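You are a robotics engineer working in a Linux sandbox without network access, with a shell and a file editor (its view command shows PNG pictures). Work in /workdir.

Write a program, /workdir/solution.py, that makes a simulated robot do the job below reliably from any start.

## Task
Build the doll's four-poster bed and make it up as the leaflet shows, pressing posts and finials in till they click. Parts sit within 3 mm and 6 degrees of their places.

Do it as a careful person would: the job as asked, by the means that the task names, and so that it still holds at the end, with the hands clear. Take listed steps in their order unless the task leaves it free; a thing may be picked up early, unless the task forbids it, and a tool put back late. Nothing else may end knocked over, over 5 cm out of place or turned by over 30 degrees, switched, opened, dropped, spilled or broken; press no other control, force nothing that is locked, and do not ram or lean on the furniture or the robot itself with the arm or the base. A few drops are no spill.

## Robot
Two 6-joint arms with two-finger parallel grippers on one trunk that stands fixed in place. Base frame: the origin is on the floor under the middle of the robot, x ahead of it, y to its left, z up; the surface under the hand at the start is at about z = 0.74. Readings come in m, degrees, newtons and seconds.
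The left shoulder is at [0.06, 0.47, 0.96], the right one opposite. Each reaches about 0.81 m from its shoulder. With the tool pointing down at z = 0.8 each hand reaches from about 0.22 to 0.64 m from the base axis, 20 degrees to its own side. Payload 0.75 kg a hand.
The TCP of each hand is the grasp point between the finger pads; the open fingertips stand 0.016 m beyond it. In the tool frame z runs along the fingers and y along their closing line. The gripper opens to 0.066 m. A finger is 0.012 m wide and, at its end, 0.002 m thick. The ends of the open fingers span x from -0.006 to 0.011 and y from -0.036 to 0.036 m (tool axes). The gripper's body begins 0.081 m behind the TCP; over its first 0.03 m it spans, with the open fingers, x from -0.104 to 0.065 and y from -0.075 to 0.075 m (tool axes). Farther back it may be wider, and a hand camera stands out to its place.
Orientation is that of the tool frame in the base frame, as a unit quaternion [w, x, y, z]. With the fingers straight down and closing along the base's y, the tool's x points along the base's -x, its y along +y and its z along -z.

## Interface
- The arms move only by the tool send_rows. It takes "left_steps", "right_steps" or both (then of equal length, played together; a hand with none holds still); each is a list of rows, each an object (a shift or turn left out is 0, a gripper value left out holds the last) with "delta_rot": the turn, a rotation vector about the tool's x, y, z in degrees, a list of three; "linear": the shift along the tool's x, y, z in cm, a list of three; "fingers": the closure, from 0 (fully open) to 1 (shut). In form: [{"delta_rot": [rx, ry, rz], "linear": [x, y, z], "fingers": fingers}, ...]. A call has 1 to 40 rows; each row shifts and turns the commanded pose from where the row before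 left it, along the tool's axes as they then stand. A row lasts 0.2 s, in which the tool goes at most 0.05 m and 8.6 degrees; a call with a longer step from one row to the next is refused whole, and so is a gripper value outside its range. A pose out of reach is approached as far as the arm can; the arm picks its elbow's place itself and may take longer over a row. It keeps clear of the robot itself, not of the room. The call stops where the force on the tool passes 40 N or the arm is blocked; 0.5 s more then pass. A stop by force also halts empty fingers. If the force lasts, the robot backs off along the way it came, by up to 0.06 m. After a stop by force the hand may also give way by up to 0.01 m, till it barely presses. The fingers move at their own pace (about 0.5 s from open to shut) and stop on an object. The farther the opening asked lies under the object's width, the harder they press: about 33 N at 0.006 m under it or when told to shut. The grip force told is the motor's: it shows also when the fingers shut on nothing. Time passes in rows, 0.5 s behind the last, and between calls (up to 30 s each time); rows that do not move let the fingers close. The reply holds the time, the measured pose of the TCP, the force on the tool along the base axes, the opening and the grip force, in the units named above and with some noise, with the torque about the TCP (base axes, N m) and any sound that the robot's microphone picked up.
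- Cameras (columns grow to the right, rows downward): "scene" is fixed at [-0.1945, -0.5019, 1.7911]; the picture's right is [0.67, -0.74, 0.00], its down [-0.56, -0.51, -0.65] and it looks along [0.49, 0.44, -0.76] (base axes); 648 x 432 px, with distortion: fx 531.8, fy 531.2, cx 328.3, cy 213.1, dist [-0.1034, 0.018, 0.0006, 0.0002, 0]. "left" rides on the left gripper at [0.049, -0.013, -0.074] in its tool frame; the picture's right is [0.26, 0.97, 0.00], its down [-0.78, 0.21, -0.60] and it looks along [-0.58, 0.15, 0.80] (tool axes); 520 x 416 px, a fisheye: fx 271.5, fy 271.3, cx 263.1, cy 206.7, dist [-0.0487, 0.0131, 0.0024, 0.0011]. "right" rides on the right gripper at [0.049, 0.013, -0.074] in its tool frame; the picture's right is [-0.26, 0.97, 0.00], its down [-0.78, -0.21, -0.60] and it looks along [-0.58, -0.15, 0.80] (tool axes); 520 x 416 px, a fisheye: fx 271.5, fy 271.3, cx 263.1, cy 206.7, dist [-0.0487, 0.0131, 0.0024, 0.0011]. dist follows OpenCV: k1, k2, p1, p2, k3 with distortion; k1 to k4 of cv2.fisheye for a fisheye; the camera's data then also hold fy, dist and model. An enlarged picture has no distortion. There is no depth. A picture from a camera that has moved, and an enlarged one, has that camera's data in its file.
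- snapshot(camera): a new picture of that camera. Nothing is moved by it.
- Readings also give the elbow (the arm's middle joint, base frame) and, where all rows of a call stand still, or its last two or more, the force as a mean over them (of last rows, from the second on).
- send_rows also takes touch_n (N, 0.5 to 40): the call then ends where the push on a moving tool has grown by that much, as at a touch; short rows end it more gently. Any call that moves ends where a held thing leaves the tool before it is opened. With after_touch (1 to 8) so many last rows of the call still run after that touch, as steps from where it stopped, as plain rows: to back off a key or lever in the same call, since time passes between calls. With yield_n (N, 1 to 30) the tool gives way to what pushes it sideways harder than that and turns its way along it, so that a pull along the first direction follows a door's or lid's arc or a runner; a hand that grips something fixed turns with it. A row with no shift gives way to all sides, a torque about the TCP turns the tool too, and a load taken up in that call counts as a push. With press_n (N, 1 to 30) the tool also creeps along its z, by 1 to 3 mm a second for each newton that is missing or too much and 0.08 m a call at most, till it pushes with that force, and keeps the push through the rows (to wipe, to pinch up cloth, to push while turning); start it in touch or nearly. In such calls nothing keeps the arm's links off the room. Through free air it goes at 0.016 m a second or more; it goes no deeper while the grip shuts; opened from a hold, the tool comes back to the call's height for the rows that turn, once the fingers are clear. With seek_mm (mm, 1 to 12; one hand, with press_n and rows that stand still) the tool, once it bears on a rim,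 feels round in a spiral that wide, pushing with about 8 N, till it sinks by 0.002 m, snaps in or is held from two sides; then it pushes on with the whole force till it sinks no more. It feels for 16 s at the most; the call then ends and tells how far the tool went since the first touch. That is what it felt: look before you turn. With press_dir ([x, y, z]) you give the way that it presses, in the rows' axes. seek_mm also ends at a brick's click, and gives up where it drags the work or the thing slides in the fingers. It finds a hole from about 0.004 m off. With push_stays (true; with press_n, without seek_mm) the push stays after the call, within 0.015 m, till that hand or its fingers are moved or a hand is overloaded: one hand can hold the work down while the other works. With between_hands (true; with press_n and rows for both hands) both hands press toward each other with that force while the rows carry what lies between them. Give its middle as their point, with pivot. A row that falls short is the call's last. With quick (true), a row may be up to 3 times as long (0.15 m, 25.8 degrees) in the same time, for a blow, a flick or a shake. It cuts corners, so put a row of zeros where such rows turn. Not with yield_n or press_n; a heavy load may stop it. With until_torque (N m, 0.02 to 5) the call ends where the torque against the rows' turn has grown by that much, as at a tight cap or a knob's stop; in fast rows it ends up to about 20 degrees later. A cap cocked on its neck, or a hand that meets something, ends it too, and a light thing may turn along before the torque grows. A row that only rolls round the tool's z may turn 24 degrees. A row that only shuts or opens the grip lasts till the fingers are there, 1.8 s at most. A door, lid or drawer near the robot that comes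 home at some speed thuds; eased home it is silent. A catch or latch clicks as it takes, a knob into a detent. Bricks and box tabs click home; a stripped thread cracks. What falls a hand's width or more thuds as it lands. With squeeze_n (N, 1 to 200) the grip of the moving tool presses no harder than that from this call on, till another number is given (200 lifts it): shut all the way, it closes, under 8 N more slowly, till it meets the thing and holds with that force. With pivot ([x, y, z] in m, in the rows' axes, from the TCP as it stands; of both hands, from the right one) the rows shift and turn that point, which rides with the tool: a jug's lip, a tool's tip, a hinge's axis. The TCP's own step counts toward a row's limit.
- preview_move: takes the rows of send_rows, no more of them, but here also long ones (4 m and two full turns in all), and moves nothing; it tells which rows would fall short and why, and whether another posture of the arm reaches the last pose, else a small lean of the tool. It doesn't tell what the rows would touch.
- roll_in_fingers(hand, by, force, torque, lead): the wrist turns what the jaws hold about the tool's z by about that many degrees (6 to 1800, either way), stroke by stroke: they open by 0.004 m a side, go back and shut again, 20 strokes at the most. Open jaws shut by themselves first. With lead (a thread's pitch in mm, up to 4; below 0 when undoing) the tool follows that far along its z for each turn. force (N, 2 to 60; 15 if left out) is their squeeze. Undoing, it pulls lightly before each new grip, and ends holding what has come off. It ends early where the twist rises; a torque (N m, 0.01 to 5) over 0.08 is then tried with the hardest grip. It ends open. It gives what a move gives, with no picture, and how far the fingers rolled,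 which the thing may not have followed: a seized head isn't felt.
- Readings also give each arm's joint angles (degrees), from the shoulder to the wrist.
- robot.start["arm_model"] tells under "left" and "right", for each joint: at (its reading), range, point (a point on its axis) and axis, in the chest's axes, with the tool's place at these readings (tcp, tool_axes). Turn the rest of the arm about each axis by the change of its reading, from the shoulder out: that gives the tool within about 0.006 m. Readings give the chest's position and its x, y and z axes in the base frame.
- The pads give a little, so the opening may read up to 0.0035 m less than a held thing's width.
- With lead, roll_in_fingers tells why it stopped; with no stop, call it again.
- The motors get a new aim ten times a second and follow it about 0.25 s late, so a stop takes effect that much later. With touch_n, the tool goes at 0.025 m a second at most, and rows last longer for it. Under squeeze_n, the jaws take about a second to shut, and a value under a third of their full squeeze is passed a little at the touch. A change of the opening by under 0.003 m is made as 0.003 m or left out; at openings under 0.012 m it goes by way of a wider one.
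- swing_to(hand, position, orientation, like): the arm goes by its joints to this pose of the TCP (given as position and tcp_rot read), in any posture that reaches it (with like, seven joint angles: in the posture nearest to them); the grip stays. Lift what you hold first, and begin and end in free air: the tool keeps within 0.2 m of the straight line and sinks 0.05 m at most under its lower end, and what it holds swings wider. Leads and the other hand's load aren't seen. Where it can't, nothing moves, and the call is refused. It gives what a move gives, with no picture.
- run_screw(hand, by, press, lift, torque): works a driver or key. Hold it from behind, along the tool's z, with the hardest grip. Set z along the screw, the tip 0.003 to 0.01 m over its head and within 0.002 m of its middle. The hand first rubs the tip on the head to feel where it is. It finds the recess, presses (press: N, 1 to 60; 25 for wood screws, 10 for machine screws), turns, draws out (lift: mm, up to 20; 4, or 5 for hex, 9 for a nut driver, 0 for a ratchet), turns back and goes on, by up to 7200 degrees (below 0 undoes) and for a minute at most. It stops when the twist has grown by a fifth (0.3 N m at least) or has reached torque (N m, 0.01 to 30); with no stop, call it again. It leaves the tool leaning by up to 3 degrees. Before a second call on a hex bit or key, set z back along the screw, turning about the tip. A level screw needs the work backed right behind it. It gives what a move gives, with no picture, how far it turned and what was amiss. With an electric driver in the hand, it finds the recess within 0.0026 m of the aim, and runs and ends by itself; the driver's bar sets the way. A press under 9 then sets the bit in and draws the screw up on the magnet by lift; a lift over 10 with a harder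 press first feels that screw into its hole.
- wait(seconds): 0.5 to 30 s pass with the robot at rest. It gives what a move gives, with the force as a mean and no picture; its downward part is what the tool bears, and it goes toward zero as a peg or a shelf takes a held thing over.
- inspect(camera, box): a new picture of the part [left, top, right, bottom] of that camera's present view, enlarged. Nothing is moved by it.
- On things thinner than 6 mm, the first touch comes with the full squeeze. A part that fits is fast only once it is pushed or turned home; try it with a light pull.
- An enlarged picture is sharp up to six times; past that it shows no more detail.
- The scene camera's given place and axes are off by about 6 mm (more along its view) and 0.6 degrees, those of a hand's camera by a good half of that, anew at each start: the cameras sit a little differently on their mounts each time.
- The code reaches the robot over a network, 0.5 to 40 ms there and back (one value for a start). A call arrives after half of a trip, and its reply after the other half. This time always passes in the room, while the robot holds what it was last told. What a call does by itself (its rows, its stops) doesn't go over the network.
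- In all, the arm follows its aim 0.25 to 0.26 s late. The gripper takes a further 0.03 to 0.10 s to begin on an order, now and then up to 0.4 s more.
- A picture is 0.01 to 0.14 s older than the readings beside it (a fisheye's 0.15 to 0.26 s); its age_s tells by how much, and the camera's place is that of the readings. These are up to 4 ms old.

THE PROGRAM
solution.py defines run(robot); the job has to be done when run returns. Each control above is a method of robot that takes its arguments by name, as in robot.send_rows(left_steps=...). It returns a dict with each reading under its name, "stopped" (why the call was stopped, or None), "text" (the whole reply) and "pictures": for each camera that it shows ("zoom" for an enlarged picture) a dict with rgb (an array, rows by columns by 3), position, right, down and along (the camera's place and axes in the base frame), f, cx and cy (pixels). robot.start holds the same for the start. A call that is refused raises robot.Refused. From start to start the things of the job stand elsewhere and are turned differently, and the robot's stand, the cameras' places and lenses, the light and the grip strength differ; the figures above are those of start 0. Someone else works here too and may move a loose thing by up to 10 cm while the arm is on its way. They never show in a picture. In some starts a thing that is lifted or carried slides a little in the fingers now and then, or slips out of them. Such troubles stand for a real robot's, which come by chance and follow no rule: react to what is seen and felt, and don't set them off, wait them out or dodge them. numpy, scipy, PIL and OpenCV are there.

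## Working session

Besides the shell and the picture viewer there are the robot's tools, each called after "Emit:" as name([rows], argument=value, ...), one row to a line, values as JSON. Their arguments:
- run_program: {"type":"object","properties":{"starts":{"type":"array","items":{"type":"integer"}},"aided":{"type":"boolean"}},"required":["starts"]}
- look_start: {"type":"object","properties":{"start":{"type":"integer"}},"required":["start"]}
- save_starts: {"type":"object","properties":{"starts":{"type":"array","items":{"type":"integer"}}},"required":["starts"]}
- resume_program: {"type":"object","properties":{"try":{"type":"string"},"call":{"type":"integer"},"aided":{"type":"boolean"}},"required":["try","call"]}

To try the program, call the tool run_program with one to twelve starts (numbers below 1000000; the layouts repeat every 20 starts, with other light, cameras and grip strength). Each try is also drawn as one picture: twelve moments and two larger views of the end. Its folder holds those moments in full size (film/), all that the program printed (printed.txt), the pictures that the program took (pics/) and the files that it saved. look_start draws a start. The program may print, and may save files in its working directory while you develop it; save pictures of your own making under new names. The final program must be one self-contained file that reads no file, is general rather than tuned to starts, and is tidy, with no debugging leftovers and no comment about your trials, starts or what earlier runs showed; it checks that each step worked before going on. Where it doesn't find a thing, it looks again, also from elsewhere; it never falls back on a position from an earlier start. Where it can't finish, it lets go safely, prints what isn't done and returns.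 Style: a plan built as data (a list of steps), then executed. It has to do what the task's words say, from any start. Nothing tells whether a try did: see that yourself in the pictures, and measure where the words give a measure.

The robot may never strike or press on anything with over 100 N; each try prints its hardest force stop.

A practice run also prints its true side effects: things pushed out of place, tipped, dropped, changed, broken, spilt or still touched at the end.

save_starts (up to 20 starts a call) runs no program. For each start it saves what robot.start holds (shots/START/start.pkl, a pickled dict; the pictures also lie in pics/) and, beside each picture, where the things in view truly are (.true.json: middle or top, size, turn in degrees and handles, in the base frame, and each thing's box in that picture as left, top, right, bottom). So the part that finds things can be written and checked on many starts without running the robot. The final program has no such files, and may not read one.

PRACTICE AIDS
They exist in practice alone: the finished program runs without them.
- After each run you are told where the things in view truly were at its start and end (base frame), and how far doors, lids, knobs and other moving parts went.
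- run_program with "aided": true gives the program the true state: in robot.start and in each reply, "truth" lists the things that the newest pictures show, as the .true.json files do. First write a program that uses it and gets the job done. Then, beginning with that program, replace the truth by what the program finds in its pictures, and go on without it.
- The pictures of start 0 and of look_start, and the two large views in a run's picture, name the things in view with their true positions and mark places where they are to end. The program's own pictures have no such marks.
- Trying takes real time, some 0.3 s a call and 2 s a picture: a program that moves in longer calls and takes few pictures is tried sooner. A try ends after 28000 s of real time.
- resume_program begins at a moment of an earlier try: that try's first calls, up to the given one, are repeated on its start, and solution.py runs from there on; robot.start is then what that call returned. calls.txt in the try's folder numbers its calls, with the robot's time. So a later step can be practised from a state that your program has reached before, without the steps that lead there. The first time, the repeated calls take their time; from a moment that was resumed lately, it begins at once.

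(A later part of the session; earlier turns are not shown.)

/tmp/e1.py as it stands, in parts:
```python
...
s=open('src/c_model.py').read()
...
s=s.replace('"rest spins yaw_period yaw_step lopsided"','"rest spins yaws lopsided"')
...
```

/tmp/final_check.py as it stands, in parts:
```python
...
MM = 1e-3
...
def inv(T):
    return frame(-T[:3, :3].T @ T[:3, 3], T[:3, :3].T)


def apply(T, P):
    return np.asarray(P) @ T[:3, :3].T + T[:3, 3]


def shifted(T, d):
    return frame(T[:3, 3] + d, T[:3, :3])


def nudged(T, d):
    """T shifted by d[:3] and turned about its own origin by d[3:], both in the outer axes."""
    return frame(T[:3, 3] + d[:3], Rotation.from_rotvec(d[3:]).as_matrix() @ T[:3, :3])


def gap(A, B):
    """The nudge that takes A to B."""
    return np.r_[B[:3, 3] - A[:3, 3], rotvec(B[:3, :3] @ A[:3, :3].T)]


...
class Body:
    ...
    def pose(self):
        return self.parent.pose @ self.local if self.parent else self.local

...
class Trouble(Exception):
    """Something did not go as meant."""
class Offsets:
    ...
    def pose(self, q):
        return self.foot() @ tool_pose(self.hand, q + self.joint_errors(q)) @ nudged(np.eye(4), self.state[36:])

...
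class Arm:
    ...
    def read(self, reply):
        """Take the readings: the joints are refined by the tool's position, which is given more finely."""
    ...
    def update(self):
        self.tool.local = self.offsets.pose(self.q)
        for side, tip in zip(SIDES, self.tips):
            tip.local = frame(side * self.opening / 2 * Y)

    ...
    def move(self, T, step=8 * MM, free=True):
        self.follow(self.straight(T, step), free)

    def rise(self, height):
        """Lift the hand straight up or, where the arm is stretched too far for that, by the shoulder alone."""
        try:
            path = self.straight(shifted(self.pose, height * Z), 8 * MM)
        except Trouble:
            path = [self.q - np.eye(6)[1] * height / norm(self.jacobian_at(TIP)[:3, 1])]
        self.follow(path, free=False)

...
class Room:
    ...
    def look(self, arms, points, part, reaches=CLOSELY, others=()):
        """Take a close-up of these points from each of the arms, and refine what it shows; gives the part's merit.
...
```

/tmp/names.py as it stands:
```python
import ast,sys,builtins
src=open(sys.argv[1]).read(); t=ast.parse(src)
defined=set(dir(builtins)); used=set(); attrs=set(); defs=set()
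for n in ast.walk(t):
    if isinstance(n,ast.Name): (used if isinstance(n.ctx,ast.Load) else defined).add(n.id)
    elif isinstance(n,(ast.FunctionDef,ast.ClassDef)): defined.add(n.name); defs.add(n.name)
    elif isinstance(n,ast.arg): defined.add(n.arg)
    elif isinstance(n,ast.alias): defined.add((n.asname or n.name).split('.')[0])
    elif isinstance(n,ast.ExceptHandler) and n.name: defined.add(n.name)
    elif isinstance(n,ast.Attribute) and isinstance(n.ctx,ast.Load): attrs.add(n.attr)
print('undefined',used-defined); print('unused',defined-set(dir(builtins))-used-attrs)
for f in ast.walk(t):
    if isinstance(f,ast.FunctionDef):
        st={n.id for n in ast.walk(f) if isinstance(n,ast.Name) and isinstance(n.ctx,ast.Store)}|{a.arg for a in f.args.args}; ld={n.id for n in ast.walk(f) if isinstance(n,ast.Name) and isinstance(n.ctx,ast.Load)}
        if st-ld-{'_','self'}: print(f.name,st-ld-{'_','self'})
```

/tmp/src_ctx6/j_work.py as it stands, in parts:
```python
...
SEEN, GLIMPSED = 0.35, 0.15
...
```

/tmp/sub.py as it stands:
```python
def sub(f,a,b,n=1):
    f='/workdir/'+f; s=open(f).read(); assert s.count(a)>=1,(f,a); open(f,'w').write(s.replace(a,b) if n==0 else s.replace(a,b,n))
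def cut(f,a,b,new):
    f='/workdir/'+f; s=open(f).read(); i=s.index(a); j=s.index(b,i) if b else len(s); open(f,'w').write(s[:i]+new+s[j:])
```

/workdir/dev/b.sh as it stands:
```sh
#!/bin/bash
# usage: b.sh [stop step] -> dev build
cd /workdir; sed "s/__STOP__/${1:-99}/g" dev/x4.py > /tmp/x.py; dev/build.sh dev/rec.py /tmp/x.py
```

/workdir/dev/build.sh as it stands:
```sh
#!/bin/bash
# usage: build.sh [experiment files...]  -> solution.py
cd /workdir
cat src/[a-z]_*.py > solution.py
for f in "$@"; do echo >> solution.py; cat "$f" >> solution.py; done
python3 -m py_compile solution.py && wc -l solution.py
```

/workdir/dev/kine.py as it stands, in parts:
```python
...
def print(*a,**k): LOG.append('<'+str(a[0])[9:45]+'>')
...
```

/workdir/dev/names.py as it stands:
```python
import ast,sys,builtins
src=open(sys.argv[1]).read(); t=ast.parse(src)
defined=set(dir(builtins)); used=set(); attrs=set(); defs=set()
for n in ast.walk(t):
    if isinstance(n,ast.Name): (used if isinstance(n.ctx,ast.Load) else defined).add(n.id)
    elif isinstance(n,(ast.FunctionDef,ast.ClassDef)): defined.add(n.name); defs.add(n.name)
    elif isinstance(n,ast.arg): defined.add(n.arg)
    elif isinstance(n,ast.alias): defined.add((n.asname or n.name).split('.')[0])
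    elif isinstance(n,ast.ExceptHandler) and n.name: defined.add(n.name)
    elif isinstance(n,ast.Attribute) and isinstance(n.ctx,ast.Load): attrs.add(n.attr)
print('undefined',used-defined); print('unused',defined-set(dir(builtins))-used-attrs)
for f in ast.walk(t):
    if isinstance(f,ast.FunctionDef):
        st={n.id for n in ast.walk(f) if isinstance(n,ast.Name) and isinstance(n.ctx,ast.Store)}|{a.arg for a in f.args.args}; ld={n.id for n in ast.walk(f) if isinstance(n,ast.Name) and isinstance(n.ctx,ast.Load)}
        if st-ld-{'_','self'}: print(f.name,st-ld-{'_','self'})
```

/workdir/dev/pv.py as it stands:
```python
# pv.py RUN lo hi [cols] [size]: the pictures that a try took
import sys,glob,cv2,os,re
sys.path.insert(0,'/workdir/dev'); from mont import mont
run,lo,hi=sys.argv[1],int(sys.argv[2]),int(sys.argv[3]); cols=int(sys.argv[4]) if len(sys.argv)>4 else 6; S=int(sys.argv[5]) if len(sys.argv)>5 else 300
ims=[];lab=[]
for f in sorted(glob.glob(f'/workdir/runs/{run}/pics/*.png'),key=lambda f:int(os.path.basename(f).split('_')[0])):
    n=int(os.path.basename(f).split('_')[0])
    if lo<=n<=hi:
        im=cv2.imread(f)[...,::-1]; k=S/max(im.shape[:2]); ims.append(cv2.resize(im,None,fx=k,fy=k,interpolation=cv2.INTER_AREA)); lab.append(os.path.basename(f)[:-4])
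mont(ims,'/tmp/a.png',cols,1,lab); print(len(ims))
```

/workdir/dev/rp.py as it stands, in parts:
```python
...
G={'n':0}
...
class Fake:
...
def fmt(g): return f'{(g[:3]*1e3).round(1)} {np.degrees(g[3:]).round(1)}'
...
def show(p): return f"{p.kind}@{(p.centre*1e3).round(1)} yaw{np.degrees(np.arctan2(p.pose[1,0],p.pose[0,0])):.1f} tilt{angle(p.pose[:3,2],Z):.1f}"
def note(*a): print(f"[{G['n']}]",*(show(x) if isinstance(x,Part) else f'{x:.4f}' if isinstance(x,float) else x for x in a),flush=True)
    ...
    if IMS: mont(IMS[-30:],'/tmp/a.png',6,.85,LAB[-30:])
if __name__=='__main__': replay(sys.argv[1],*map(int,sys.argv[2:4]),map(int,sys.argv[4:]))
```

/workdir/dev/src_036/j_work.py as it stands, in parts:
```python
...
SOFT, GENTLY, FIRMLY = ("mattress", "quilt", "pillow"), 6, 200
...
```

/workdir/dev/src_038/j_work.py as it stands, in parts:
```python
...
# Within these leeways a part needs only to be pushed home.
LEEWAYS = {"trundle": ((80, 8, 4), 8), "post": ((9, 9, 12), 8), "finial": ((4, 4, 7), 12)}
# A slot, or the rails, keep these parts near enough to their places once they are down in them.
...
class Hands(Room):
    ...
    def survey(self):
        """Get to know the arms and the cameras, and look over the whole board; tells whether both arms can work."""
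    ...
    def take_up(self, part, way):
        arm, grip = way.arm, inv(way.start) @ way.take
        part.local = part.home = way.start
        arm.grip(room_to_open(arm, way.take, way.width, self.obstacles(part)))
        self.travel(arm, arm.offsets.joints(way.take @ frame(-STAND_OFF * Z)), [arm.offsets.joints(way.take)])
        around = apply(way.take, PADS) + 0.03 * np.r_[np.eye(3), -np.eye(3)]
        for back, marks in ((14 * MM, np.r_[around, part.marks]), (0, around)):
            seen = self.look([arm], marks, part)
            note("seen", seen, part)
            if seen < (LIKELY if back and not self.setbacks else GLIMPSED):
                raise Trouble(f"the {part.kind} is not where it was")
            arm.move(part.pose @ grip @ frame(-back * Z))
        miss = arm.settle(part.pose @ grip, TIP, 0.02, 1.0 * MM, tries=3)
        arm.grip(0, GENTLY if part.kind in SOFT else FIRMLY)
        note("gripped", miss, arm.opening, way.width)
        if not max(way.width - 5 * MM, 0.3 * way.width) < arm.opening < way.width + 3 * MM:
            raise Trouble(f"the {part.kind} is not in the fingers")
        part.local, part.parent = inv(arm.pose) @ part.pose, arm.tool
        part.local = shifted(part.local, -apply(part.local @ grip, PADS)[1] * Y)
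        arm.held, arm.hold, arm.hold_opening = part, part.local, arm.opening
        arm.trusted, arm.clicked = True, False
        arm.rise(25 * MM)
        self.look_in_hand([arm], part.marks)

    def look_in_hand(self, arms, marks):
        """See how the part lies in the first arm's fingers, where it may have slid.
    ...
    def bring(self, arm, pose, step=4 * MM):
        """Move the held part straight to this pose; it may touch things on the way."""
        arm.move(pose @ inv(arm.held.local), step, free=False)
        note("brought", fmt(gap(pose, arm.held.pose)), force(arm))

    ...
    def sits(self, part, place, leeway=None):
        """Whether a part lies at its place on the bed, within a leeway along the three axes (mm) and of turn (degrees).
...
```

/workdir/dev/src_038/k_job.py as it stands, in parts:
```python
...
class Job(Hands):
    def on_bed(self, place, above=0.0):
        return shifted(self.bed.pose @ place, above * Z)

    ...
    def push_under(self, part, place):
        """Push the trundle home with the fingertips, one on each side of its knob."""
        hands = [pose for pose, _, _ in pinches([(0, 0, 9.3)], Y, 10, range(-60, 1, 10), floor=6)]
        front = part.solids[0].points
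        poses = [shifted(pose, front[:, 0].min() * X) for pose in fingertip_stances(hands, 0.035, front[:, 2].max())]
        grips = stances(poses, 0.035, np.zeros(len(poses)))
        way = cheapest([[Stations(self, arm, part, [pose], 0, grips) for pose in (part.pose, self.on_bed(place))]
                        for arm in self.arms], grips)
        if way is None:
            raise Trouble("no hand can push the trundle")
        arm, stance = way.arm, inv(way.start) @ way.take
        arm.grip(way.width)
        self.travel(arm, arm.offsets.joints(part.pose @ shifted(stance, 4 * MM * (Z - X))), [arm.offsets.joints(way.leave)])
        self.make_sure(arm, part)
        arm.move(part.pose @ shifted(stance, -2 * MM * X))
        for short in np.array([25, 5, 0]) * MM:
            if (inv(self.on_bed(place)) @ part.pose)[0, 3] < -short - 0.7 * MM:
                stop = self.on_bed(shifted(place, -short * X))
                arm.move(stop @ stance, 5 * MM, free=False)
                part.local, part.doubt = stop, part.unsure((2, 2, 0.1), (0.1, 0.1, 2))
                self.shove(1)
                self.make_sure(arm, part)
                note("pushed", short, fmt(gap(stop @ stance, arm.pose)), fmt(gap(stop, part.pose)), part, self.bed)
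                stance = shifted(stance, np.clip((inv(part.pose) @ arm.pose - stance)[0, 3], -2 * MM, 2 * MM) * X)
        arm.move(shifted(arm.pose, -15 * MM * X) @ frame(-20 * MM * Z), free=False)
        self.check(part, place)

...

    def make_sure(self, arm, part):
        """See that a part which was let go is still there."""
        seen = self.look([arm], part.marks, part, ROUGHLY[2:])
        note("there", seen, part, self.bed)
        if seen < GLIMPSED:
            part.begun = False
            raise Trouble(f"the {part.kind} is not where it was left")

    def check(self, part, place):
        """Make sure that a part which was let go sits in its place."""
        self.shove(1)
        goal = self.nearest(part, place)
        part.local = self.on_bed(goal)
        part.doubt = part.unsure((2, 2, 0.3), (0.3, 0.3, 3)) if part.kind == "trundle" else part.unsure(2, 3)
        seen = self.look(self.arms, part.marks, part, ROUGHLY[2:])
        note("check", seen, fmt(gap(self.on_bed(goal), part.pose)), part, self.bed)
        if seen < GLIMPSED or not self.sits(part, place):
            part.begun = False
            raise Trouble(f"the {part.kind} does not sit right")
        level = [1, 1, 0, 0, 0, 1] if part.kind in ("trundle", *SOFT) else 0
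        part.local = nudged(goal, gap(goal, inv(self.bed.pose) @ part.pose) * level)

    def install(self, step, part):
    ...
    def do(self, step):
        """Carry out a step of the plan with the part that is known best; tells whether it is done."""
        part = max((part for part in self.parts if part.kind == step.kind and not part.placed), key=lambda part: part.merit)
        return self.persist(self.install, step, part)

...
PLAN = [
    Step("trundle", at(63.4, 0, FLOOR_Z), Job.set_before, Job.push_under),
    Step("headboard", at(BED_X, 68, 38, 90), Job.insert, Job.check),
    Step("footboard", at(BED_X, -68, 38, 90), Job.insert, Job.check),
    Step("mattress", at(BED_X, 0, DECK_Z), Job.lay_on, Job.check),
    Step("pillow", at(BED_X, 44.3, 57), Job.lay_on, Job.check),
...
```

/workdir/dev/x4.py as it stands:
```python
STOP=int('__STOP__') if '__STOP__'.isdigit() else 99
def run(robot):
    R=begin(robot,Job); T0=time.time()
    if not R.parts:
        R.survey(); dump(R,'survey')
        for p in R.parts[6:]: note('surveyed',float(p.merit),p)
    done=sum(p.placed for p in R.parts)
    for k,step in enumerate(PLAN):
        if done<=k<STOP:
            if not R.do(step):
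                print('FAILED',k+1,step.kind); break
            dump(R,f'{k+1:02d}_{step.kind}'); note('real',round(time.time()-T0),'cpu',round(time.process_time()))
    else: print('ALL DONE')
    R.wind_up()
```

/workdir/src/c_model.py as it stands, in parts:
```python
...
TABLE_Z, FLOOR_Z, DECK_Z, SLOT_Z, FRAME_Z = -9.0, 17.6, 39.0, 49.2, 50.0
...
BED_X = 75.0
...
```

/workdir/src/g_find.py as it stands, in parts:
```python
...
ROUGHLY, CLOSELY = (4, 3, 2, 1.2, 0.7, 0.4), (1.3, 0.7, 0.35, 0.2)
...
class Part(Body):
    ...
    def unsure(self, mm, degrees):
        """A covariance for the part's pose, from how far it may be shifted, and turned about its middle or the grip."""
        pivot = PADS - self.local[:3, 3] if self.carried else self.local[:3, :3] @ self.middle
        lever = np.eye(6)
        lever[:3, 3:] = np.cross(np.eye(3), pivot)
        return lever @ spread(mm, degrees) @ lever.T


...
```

```bash
cd /workdir; export OMP_NUM_THREADS=1 OPENBLAS_NUM_THREADS=1; python3 dev/pv.py 038_start153 85 200 9 210; for r in runs/038_*; do echo $r $(cat $r/printed.txt | grep Trouble | sort | uniq -c | tr -s ' ' | tr '\n' ';' | cut -c1-250); done
```

```text
38
runs/038_start148 1 Trouble: the canopy does not show well in the fingers.; 1 Trouble: the trundle is not where it was.;
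runs/038_start149 1 Trouble: the left arm stopped: stopped in row 10 (left hand): the force on the tool passed its limit at 46 N (the readings are from after the stop); the commanded pose is now the measured one.; 2 Trouble: the left hand does not get where it should
runs/038_start150
runs/038_start151 1 Trouble: the finial is not where it was.; 1 Trouble: the quilt has slid in the fingers.;
runs/038_start152 1 Trouble: the finial is not where it was.;
runs/038_start153 1 Trouble: the headboard is not in the fingers.; 8 Trouble: the left hand does not get where it should.; 2 Trouble: the mattress is not where it was.;
runs/038_start154
runs/038_start155
runs/038_start156
runs/038_start157 1 Trouble: the headboard does not sit right.;
runs/038_start158
runs/038_start159
```

View /tmp/a.png

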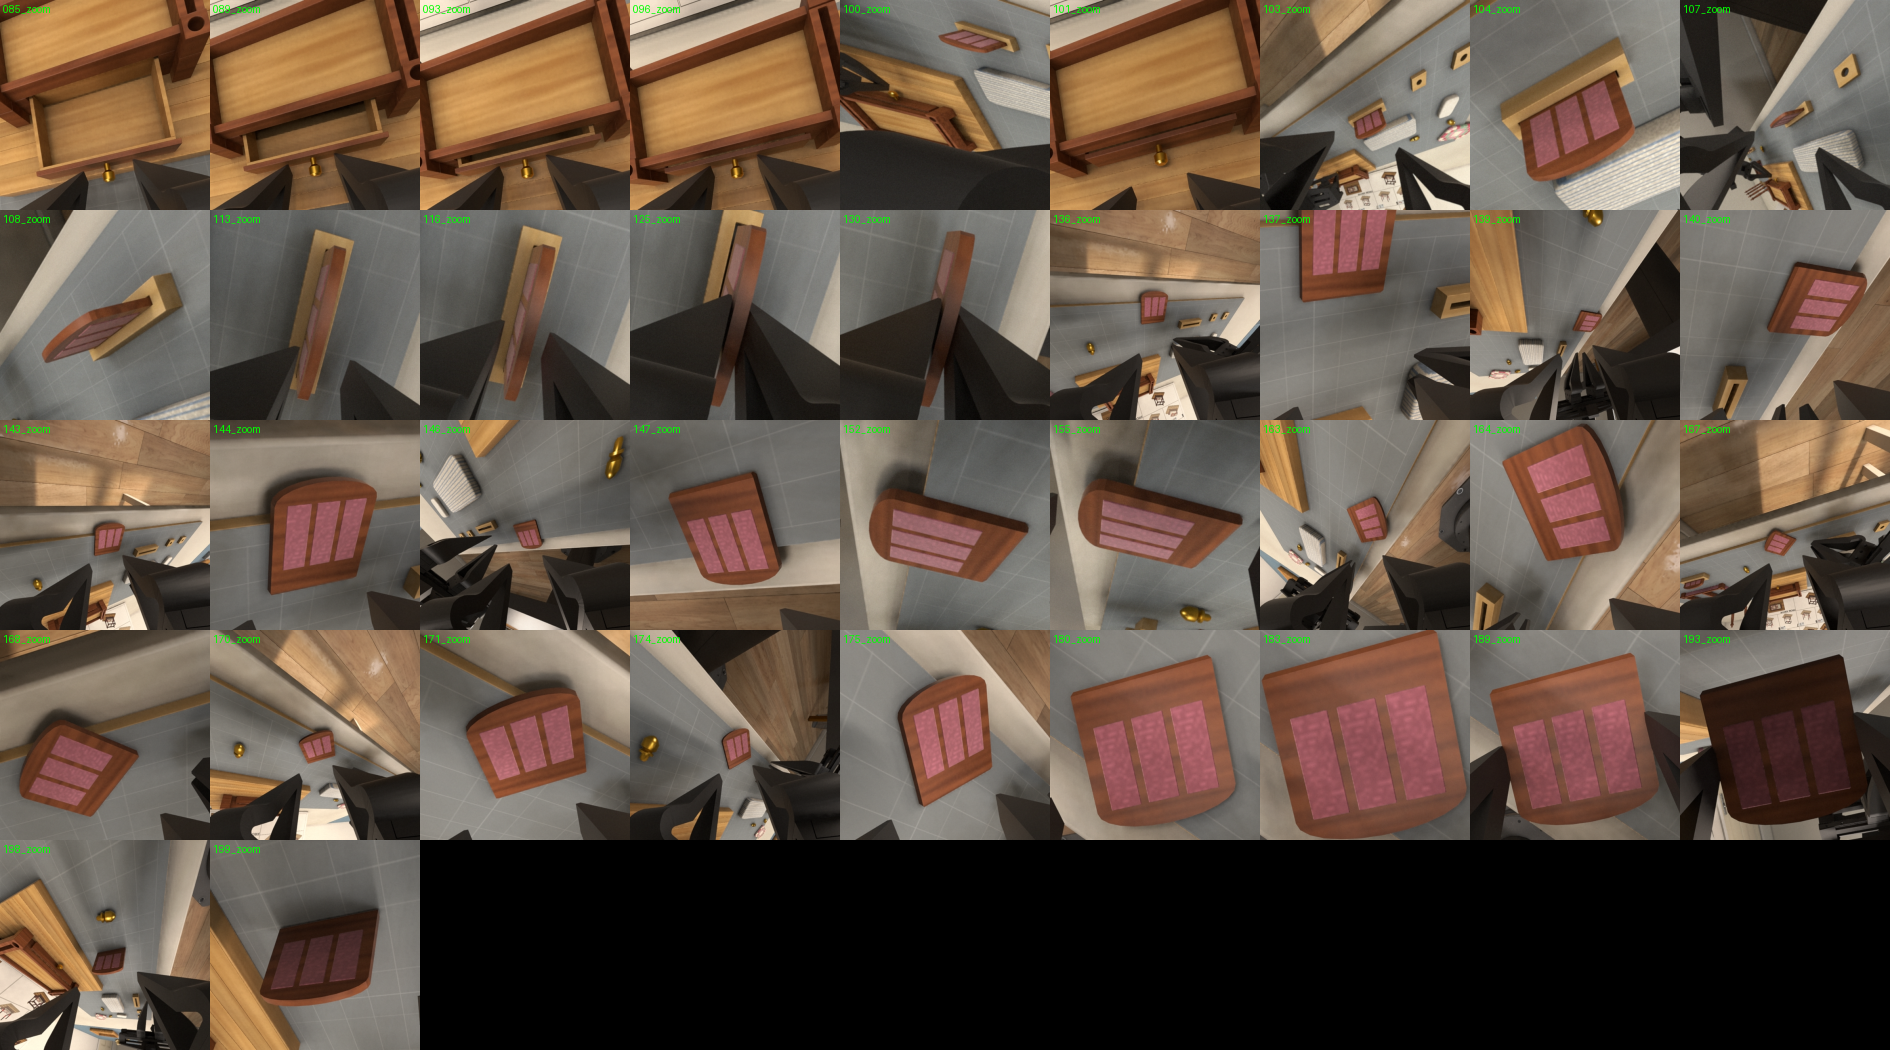

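```bash
cd /workdir; export OMP_NUM_THREADS=1 OPENBLAS_NUM_THREADS=1; python3 dev/pv.py 038_start149 66 150 9 210; cat runs/038_start149/printed.txt | cut -c1-120; sed -n 55,125p runs/038_start149/calls.txt | awk '{printf "%s:%s:%s ", $1,$2,substr($4,1,4)}'
```

```text
21
Trouble: the trundle is not where it was left.
Trouble: the left hand does not get where it should.
Trouble: the trundle is not where it was left.
Trouble: the trundle does not show well in the fingers.
Trouble: the trundle has slipped out of the fingers.
Trouble: the trundle is nowhere to be seen.
Trouble: the trundle is nowhere to be seen.
Trouble: the left arm stopped: stopped in row 10 (left hand): the force on the tool passed its limit at 46 N (the readin
Trouble: the left hand does not get where it should.
Trouble: the trundle has slid in the fingers.
Not done: trundle, headboard, footboard, mattress, pillow, quilt, post, post, post, post, canopy, finial, finial, finial
55:100.1:wait 56:100.1:insp 57:103.2:send 58:104.2:wait 59:104.2:insp 60:106.0:send 61:106.9:send 62:108.6:send 63:109.5:send 64:111.4:send 65:112.3:send 66:120.0:send 67:121.0:wait 68:121.0:insp 69:122.5:send 70:123.4:send 71:125.1:send 72:129.9:send 73:130.0:insp 74:130.2:insp 75:133.5:send 76:133.5:insp 77:133.8:insp 78:150.4:send 79:154.9:send 80:155.9:wait 81:155.9:insp 82:157.6:send 83:158.6:wait 84:158.6:insp 85:160.2:send 86:161.1:send 87:162.0:send 88:163.0:send 89:164.1:send 90:165.0:send 91:166.7:send 92:171.2:send 93:171.2:insp 94:171.6:insp 95:176.0:send 96:176.0:insp 97:176.3:insp 98:196.6:send 99:196.6:insp 100:196.9:insp 101:200.8:send 102:200.8:insp 103:201.2:insp 104:215.8:send 105:223.2:send 106:224.2:wait 107:224.3:insp 108:226.0:send 109:227.0:wait 110:227.0:insp 111:228.3:send 112:229.3:send 113:230.2:send 114:231.7:send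 115:232.7:wait 116:232.7:insp 117:243.0:send 118:245.1:send 119:254.2:send 120:255.2:wait 121:255.2:insp 122:256.9:send 123:257.8:send 124:258.9:send 125:259.9:send 
```

View /tmp/a.png

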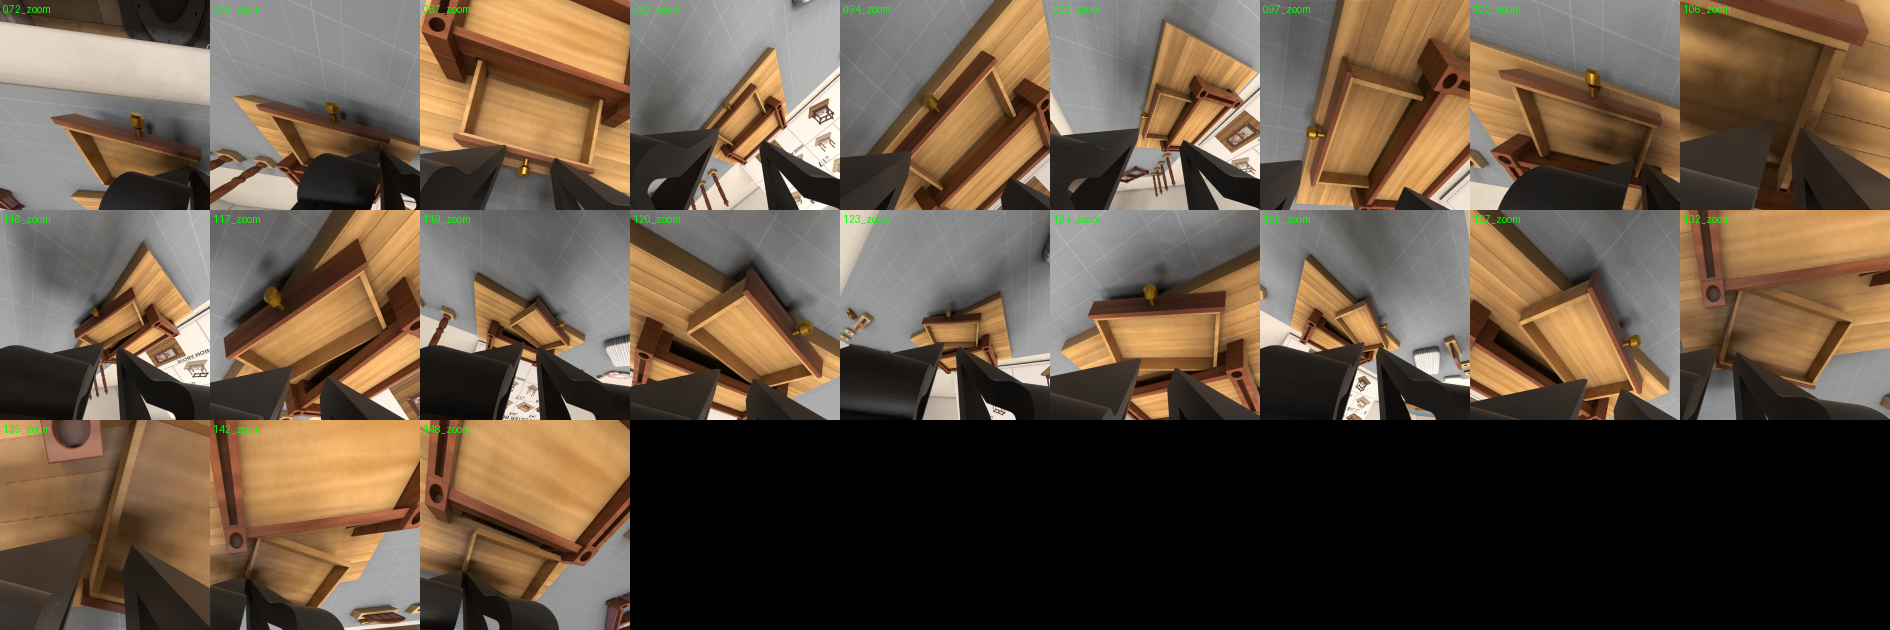

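```bash
cd /workdir; export OMP_NUM_THREADS=1 OPENBLAS_NUM_THREADS=1; python3 dev/pv.py 038_start149 142 215 8 235
```

```text
19
```

View /tmp/a.png

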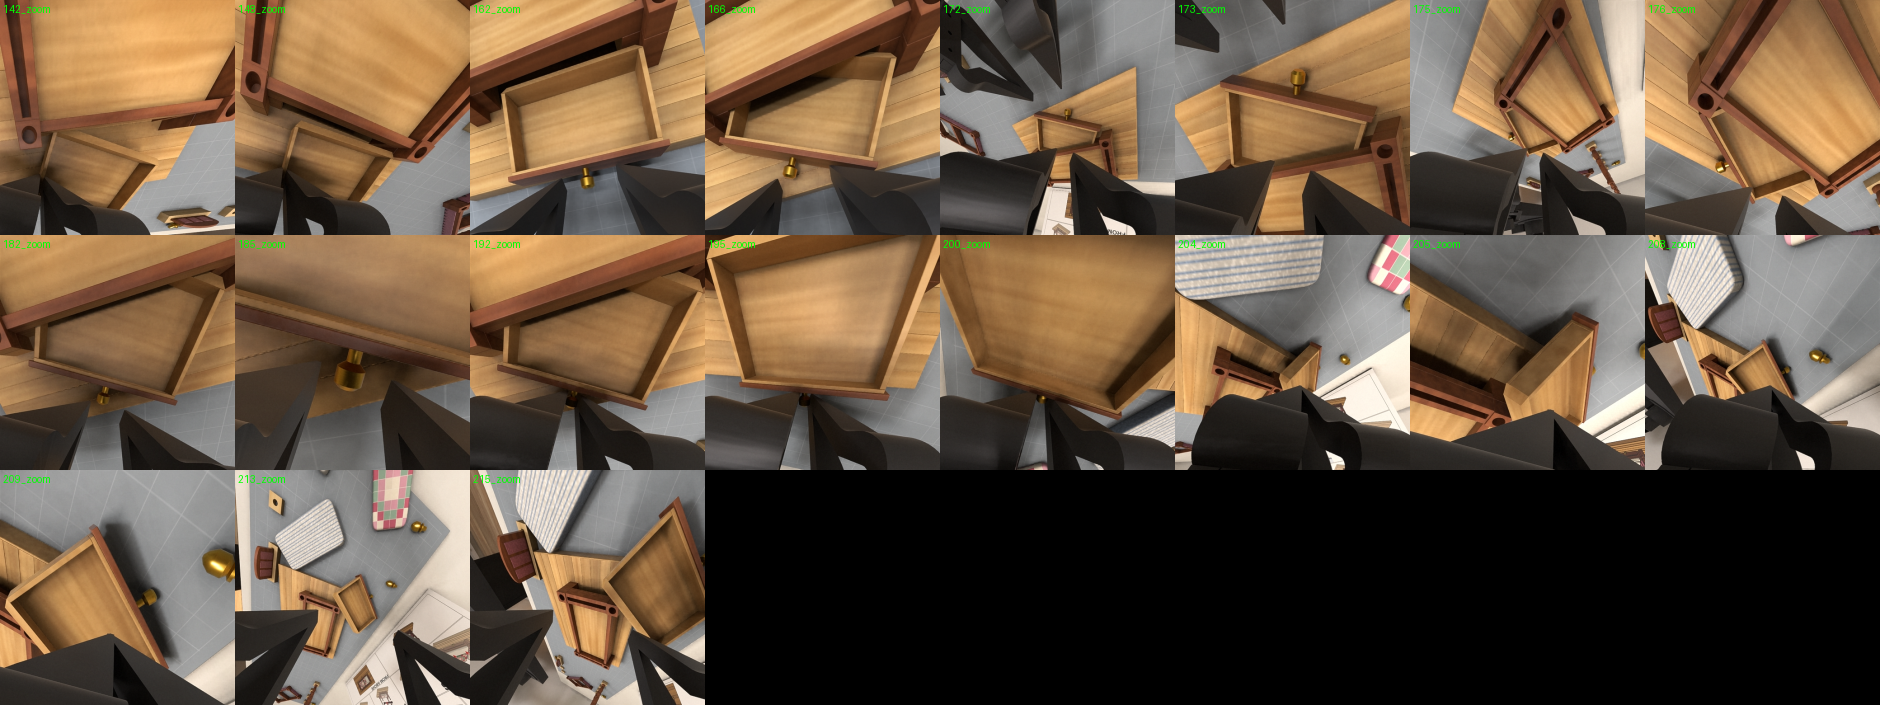

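```bash
cd /workdir; grep -h "there.*trundle" runs/03[3-7]*/log.txt | head -4 | cut -c1-200; for f in runs/03[3-7]*/log.txt; do grep "there.*trundle" $f | awk '{for(i=1;i<=NF;i++) if($i=="there") printf "%s ", $(i+1)}'; echo -n " | "; done; echo; grep -h "pushed" runs/036*/log.txt | cut -c1-130 | head -24
```

```text
[69 142] there 0.82 trundle@[ 5.9 -0.6 27.3] yaw-0.1 tilt1.1 (true [ 7  0 27] 0 0) bed@[54.2 -0.1 25. ] yaw-0.0 tilt0.0
[73 147] there 0.69 trundle@[39.2 -0.4 26.4] yaw-0.0 tilt0.0 (true [39  0 27] 0 0) bed@[54.1 -0.  25. ] yaw0.0 tilt0.0
[76 151] there 0.79 trundle@[57.3 -0.4 26.4] yaw-0.2 tilt0.0 (true [57  0 27] 0 0) bed@[54.2 -0.1 25. ] yaw0.0 tilt0.0
[79 154] there 0.42 trundle@[62.7  0.3 26.3] yaw1.3 tilt0.0 (true [62  0 27] 0 0) bed@[54.4 -0.3 25. ] yaw0.0 tilt0.0
0.82 0.69 0.79 0.42  | 0.73 0.76 0.82 0.91  | 0.78 0.76 0.79 0.86  | 0.73 0.80 0.82 0.87  | 0.76 0.68 0.69 0.84  | 0.74 0.67 0.81 0.87  | 0.82 0.78 0.75 0.76  |  | 0.74 0.71 0.74 0.82  | 0.58 0.63 0.61 0.72  |  | 0.69 0.29 0.41 0.41  |  | 0.74 0.66 0.55 0.60  | 0.73 0.65 0.59 0.62  | 0.63 0.78 0.62 0.62  | 0.76 0.62 0.60 0.44  | 0.70 0.54 0.49 0.42  | 0.79 0.54 0.53 0.50  | 0.54 0.63 0.65 0.62  | 0.75 0.71 0.74 0.79  | 0.71 0.67 0.59 0.71  | 0.70 0.66 0.70 0.80  | 0.71 0.59 0.53 0.40  | 0.62 0.62 0.79 0.85  | 0.58 0.64 0.57 0.72  | 0.74 0.65 0.60 0.69  | 0.66 0.65 0.64 0.63  | 0.75 0.67 0.59 0.66  | 0.81 0.50 0.46 0.38  | 0.78 0.69 0.63 0.78  | 0.75 0.57 0.33 0.32  | 0.73 0.73 0.75 0.84  | 0.72 0.78 0.82 0.87  | 0.74 0.61 0.61 0.66  | 0.75 0.70 0.82 0.88  | 0.70 0.79 0.81 0.91  | 0.75 0.68 0.77 0.89  | 0.75 0.64 0.60 0.57  | 0.56 0.64 0.60 0.61  | 0.72 0.66 0.57 0.52  | 0.73 0.72 0.76 0.87  | 
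[73 155] pushed 25.0mm [-0.3  0.  -0.2] [ 0.11  0.32 -0.06] [ 1.2 -0.3  0. ] [ 0.    0.01 -0.06] trundle@[39.8 -0.1 26.4] yaw-0.0 
[76 158] pushed 5.0mm [-0.4  0.5  0.3] [-0.01 -0.07  0.19] [-0.3 -0.6  0. ] [0.   0.01 0.19] trundle@[58.2 -0.4 26.4] yaw0.3 tilt0
[79 161] pushed 0.0mm [0.5 0.4 1.3] [-0.06 -0.08  0.27] [ 0.1 -0.6  0. ] [-0.  -0.   0.1] trundle@[63.7 -0.3 26.4] yaw0.2 tilt0.0 
[72 162] pushed 25.0mm [-0.8 -0.2 -0.5] [ 0.22  0.26 -0.14] [0.5 0.5 0. ] [-0.    0.02 -0.15] trundle@[38.9  0.4 26.4] yaw-0.1 til
[75 166] pushed 5.0mm [-2.   0.1  0.3] [0.3  0.16 0.01] [-0.1  0.  -0. ] [ 0.   -0.    0.02] trundle@[58.4 -0.3 26.3] yaw0.1 tilt0
[78 169] pushed 0.0mm [-0.  -1.   0.1] [-0.4   0.06 -0.11] [ 0.   0.3 -0. ] [-0.   -0.   -0.05] trundle@[63.6 -0.2 26.3] yaw-0.0 t
[72 149] pushed 25.0mm [0.6 0.8 0.1] [ 0.3  -0.2   0.02] [ 2.1 -0.2  0. ] [-0.    0.03 -0.05] trundle@[40.7 -0.  26.4] yaw-0.1 til
[75 153] pushed 5.0mm [0.1 1.2 0.8] [ 0.26 -0.06 -0.2 ] [ 0.1 -0.4  0. ] [-0.    0.02 -0.3 ] trundle@[58.7 -0.  26.4] yaw-0.2 tilt
[78 156] pushed 0.0mm [-0.6  1.1  1.2] [ 0.23 -0.07 -0.11] [-0.6 -0.5  0. ] [-0.    0.02 -0.23] trundle@[62.9  0.  26.4] yaw-0.2 t
[73 132] pushed 25.0mm [-0.  -1.4  0.2] [-0.17  0.15 -0.31] [1.3 0.3 0. ] [ 0.    0.04 -0.29] trundle@[39.9  0.4 26.4] yaw-0.3 til
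[76 135] pushed 5.0mm [ 0.4 -0.9 -0.8] [0.16 0.03 0.16] [0.4 0.1 0. ] [0.   0.03 0.12] trundle@[58.6  0.3 26.4] yaw0.1 tilt0.0 (tr
[79 138] pushed 0.0mm [ 0.2 -1.  -0.3] [0.14 0.02 0.16] [ 0.  -0.2  0. ] [-0.    0.02  0.2 ] trundle@[63.4 -0.1 26.4] yaw0.1 tilt0
[69 132] pushed 25.0mm [-1.6 -0.4  0.2] [ 0.11  0.01 -0.17] [-0.2 -0.   0. ] [-0.    0.01 -0.24] trundle@[38.4 -0.  26.4] yaw-0.2 
[72 135] pushed 5.0mm [-0.6 -0.1  1.3] [ 0.14 -0.1  -0.01] [-0.5  0.5  0. ] [-0.    0.01 -0.07] trundle@[57.9  0.4 26.4] yaw-0.1 t
[75 138] pushed 0.0mm [-0.9 -0.1 -0. ] [ 0.19 -0.14 -0.06] [-0.9  0.4  0. ] [ 0.    0.01 -0.11] trundle@[62.7  0.4 26.4] yaw-0.1 t
[72 134] pushed 25.0mm [-0.8 -0.2  0.2] [-0.1   0.21 -0.14] [0.6 0.1 0. ] [ 0.    0.02 -0.14] trundle@[39.   0.2 26.4] yaw-0.1 til
[75 138] pushed 5.0mm [ 0.2 -0.7  0.4] [ 0.18 -0.12 -0.48] [ 0.2 -0.1  0. ] [ 0.    0.03 -0.48] trundle@[58.6 -0.1 26.4] yaw-0.6 t
[78 141] pushed 0.0mm [-0.5  0.  -0.2] [-0.03 -0.23 -0.26] [-0.5 -0.3  0. ] [ 0.    0.02 -0.24] trundle@[62.9 -0.2 26.4] yaw-0.4 t
[73 144] pushed 25.0mm [-1.   0.7 -0.7] [ 0.2  -0.17 -0.06] [0.2 0.5 0. ] [ 0.    0.04 -0.03] trundle@[38.7  0.8 26.4] yaw-0.1 til
[76 148] pushed 5.0mm [-3.   2.2 -0.7] [0.14 0.09 0.17] [-2.9  0.5  0. ] [-0.    0.03  0.08] trundle@[56.   1.  26.4] yaw0.0 tilt0
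[79 151] pushed 0.0mm [-1.3  1.4 -0.1] [0.2  0.05 0.07] [-1.3  0.1  0. ] [-0.    0.03  0.01] trundle@[65.1  0.9 26.4] yaw0.0 tilt0
[72 138] pushed 25.0mm [-0.6  0.3  0.2] [0.02 0.07 0.18] [ 0.7 -0.9  0. ] [-0.    0.02  0.14] trundle@[39.2 -0.8 26.4] yaw0.2 tilt
[75 142] pushed 5.0mm [ 0.7 -0.1  0.9] [-0.01  0.07  0.21] [ 0.7 -0.6  0. ] [-0.    0.02  0.18] trundle@[59.  -0.5 26.4] yaw0.2 ti
[78 145] pushed 0.0mm [ 0.4 -0.7 -0.3] [-0.01  0.08  0.14] [ 0.1 -0.3  0. ] [-0.    0.03  0.05] trundle@[63.3  0.  26.4] yaw0.2 ti
```

```bash
cd /workdir; export OMP_NUM_THREADS=1 OPENBLAS_NUM_THREADS=1; cat > /tmp/e4.py <<'E'
exec(open('/tmp/sub.py').read())
sub('src/k_job.py','''        front = part.solids[0].points
''','''        front = part.solids[0].points
        part.local, part.doubt = self.on_bed(self.lying_at(part, place)), part.unsure((3, 2, 0.2), (0.2, 0.2, 3))
''',1)
sub('src/k_job.py','''        self.make_sure(arm, part)
        arm.move(part.pose @ shifted(stance, -2 * MM * X))''','''        self.make_sure(arm, part, place, [shifted(part.pose, MM * np.array([x, y, 0])) for x in range(-15, 16, 5) for y in (-2, 2)])
        arm.move(part.pose @ shifted(stance, -2 * MM * X))''',1)
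sub('src/k_job.py','''                self.make_sure(arm, part)
''','''                self.make_sure(arm, part, place)
''',1)
cut('src/k_job.py','    def make_sure(','    def check(','''    def make_sure(self, arm, part, place, others=()):
        """See that a part which was let go is still there, or in one of the other poses, and in line with its place."""
        seen = self.look([arm], part.marks, part, ROUGHLY[2:], others)
        note("there", seen, part, self.bed)
        if seen < GLIMPSED or not self.sits(part, place, LEEWAYS[part.kind]):
            part.begun = False
            raise Trouble(f"the {part.kind} is not where it was left")

    def lying_at(self, part, place):
        """The part's pose on the bed, made level with this place."""
        return nudged(place, gap(place, inv(self.bed.pose) @ part.pose) * [1, 1, 0, 0, 0, 1])

''')
sub('src/k_job.py','''        level = [1, 1, 0, 0, 0, 1] if part.kind in ("trundle", *SOFT) else 0
        part.local = nudged(goal, gap(goal, inv(self.bed.pose) @ part.pose) * level)
''','''        part.local = self.lying_at(part, goal) if part.kind in ("trundle", *SOFT) else goal
''',1)
sub('src/j_work.py','"trundle": ((80, 8, 4), 8)','"trundle": ((150, 6, 7), 8)',1)
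sub('src/j_work.py','''        arm.rise(25 * MM)
        self.look_in_hand([arm], part.marks)
''','''        if part.kind == "trundle":
            self.draw_out(arm)
        arm.rise(25 * MM)
        self.look_in_hand([arm], part.marks)

    def draw_out(self, arm):
        """Draw the held trundle back till none of it is under the bed."""
        bed = inv(self.bed.pose)
        rails = apply(bed @ arm.held.pose, arm.held.corners)[:, 0].max() - (BED_X - 47) * MM
        if rails > 0 and (np.abs(apply(bed, arm.held.centre) / MM - [0, 0, FLOOR_Z + 9]) < [BED_X, 70, 8]).all():
            self.bring(arm, shifted(arm.held.pose, MM * Z - rails * self.bed.pose[:3, 0]))
''',1)
E
python3 /tmp/e4.py; sed -i 's/rails = apply(bed @ arm.held.pose/under = apply(bed @ arm.held.pose/; s/if rails > 0 and (np.abs/if under > 0 and (np.abs/; s/MM \* Z - rails \* self.bed/MM * Z - under * self.bed/' src/j_work.py; cat > /tmp/m149.py <<'E'
import sys
src=open('/workdir/dev/rp.py').read().replace("if __name__=='__main__':","if 0:")
exec(src)
G.update(last=200,fail=[]); G['from']=999; R=G['R']=Job(Fake('038_start149'))
def pu(s,part,place):
    import copy
    P=part.pose; files=list(s.robot.files); saved=[(a.q,copy.deepcopy(a.offsets)) for a in s.arms]; bed=(s.bed.local,s.bed.doubt); rng=np.random.default_rng(0)
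    ms=Job.make_sure
    def make_sure(s,*a):
        try: ms(s,*a); print('   OK')
        except Trouble as t: print('   T',t)
        raise End
    Job.make_sure=make_sure; globals()['note']=lambda *a: a[0]=='there' and print(round(a[1],2),show(a[2]),end='')
    for k in range(14):
        d=rng.normal(0,1,6)*np.r_[7e-3,2.5e-3,2e-3,.04,.06,.04]*(k>0)
        s.robot.files=list(files); s.bed.local,s.bed.doubt=bed
        for a,(q,o) in zip(s.arms,saved): a.q,a.offsets=q,copy.deepcopy(o); a.update()
        part.local=nudged(P,d); print(fmt(d).ljust(42),end=' ')
        try: Job.push_under(s,part,place)
        except End: pass
    raise End
try:
    R.survey(); R.do(PLAN[0]._replace(finish=pu))
except End: pass
E
timeout 560 python3 /tmp/m149.py 2>&1 | tail -15 | cut -c1-150
```

```text
[75] brought [-0.  0. -0.] [0. 0. 0.] 
[ 0. -0.  0.] [ 0. -0.  0.]                0.8 trundle@[ 9.   0.5 26.5] yaw-0.2 tilt0.0   OK
[ 9.1  2.4 -1.4] [-2.9 -2.1  0.1]          0.64 trundle@[ 8.2  0.2 27.3] yaw-0.3 tilt0.2   OK
[-16.3  -0.5  -2.5] [-1.7 -1.9 -0.7]       0.64 trundle@[ 8.2  0.1 27.4] yaw-0.2 tilt0.3   OK
[ 2.9  2.6 -0.3] [ 3.1 -2.3  0.8]          0.79 trundle@[ 9.1  0.7 26.4] yaw-0.2 tilt0.0   OK
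[ 6.3  0.2 -1.5] [-2.1 -1.6  0.5]          0.64 trundle@[ 8.4  0.2 27.2] yaw-0.3 tilt0.1   OK
[-7.1 -0.5 -0.3] [1.2 0.7 0.8]             0.64 trundle@[ 8.3  0.1 27.3] yaw-0.2 tilt0.2   OK
[-4.6 -0.3  1.6] [ 3.4 -4.3  3.5]          0.64 trundle@[ 8.3  0.2 27.3] yaw-0.3 tilt0.2   OK
[9.4 2.  0.5] [-0.7  5.   4.5]             0.64 trundle@[ 8.2  0.2 27.4] yaw-0.3 tilt0.2   OK
[12.6  3.3  0.7] [-2.8 -0.   1.5]          0.64 trundle@[ 8.2  0.3 27.3] yaw-0.3 tilt0.1   OK
[-9.   1.   0.9] [ 1.6 -4.1 -1.5]          0.64 trundle@[ 8.4  0.1 27.2] yaw-0.2 tilt0.2   OK
[-3.1 -2.9  3.5] [-1.1  1.1 -0.6]          0.64 trundle@[ 8.2  0.1 27.4] yaw-0.3 tilt0.2   OK
[11.1  3.3  1.3] [-5.1  0.2  1.6]          0.64 trundle@[ 8.2  0.3 27.3] yaw-0.3 tilt0.1   OK
[ 7.  -1.5  3.6] [-3.  -2.3  2.1]          0.64 trundle@[ 8.3  0.1 27.3] yaw-0.3 tilt0.1   OK
[0.3 5.  0.4] [-1.5 -1.3 -2.5]             0.45 trundle@[ 8.6  3.4 26.4] yaw-0.3 tilt0.0   OK
```

```bash
cd /workdir; grep -n "STOP" dev/x4.py; dev/b.sh 4; python3 dev/names.py solution.py | tail -3; wc -l solution.py
```

```text
1:STOP=int('__STOP__') if '__STOP__'.isdigit() else 99
9:        if done<=k<STOP:
2610 solution.py
unused {'__getattr__', 'now', '_', 'run'}
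begin {'now'}
sketch {'o'}
2610 solution.py
```

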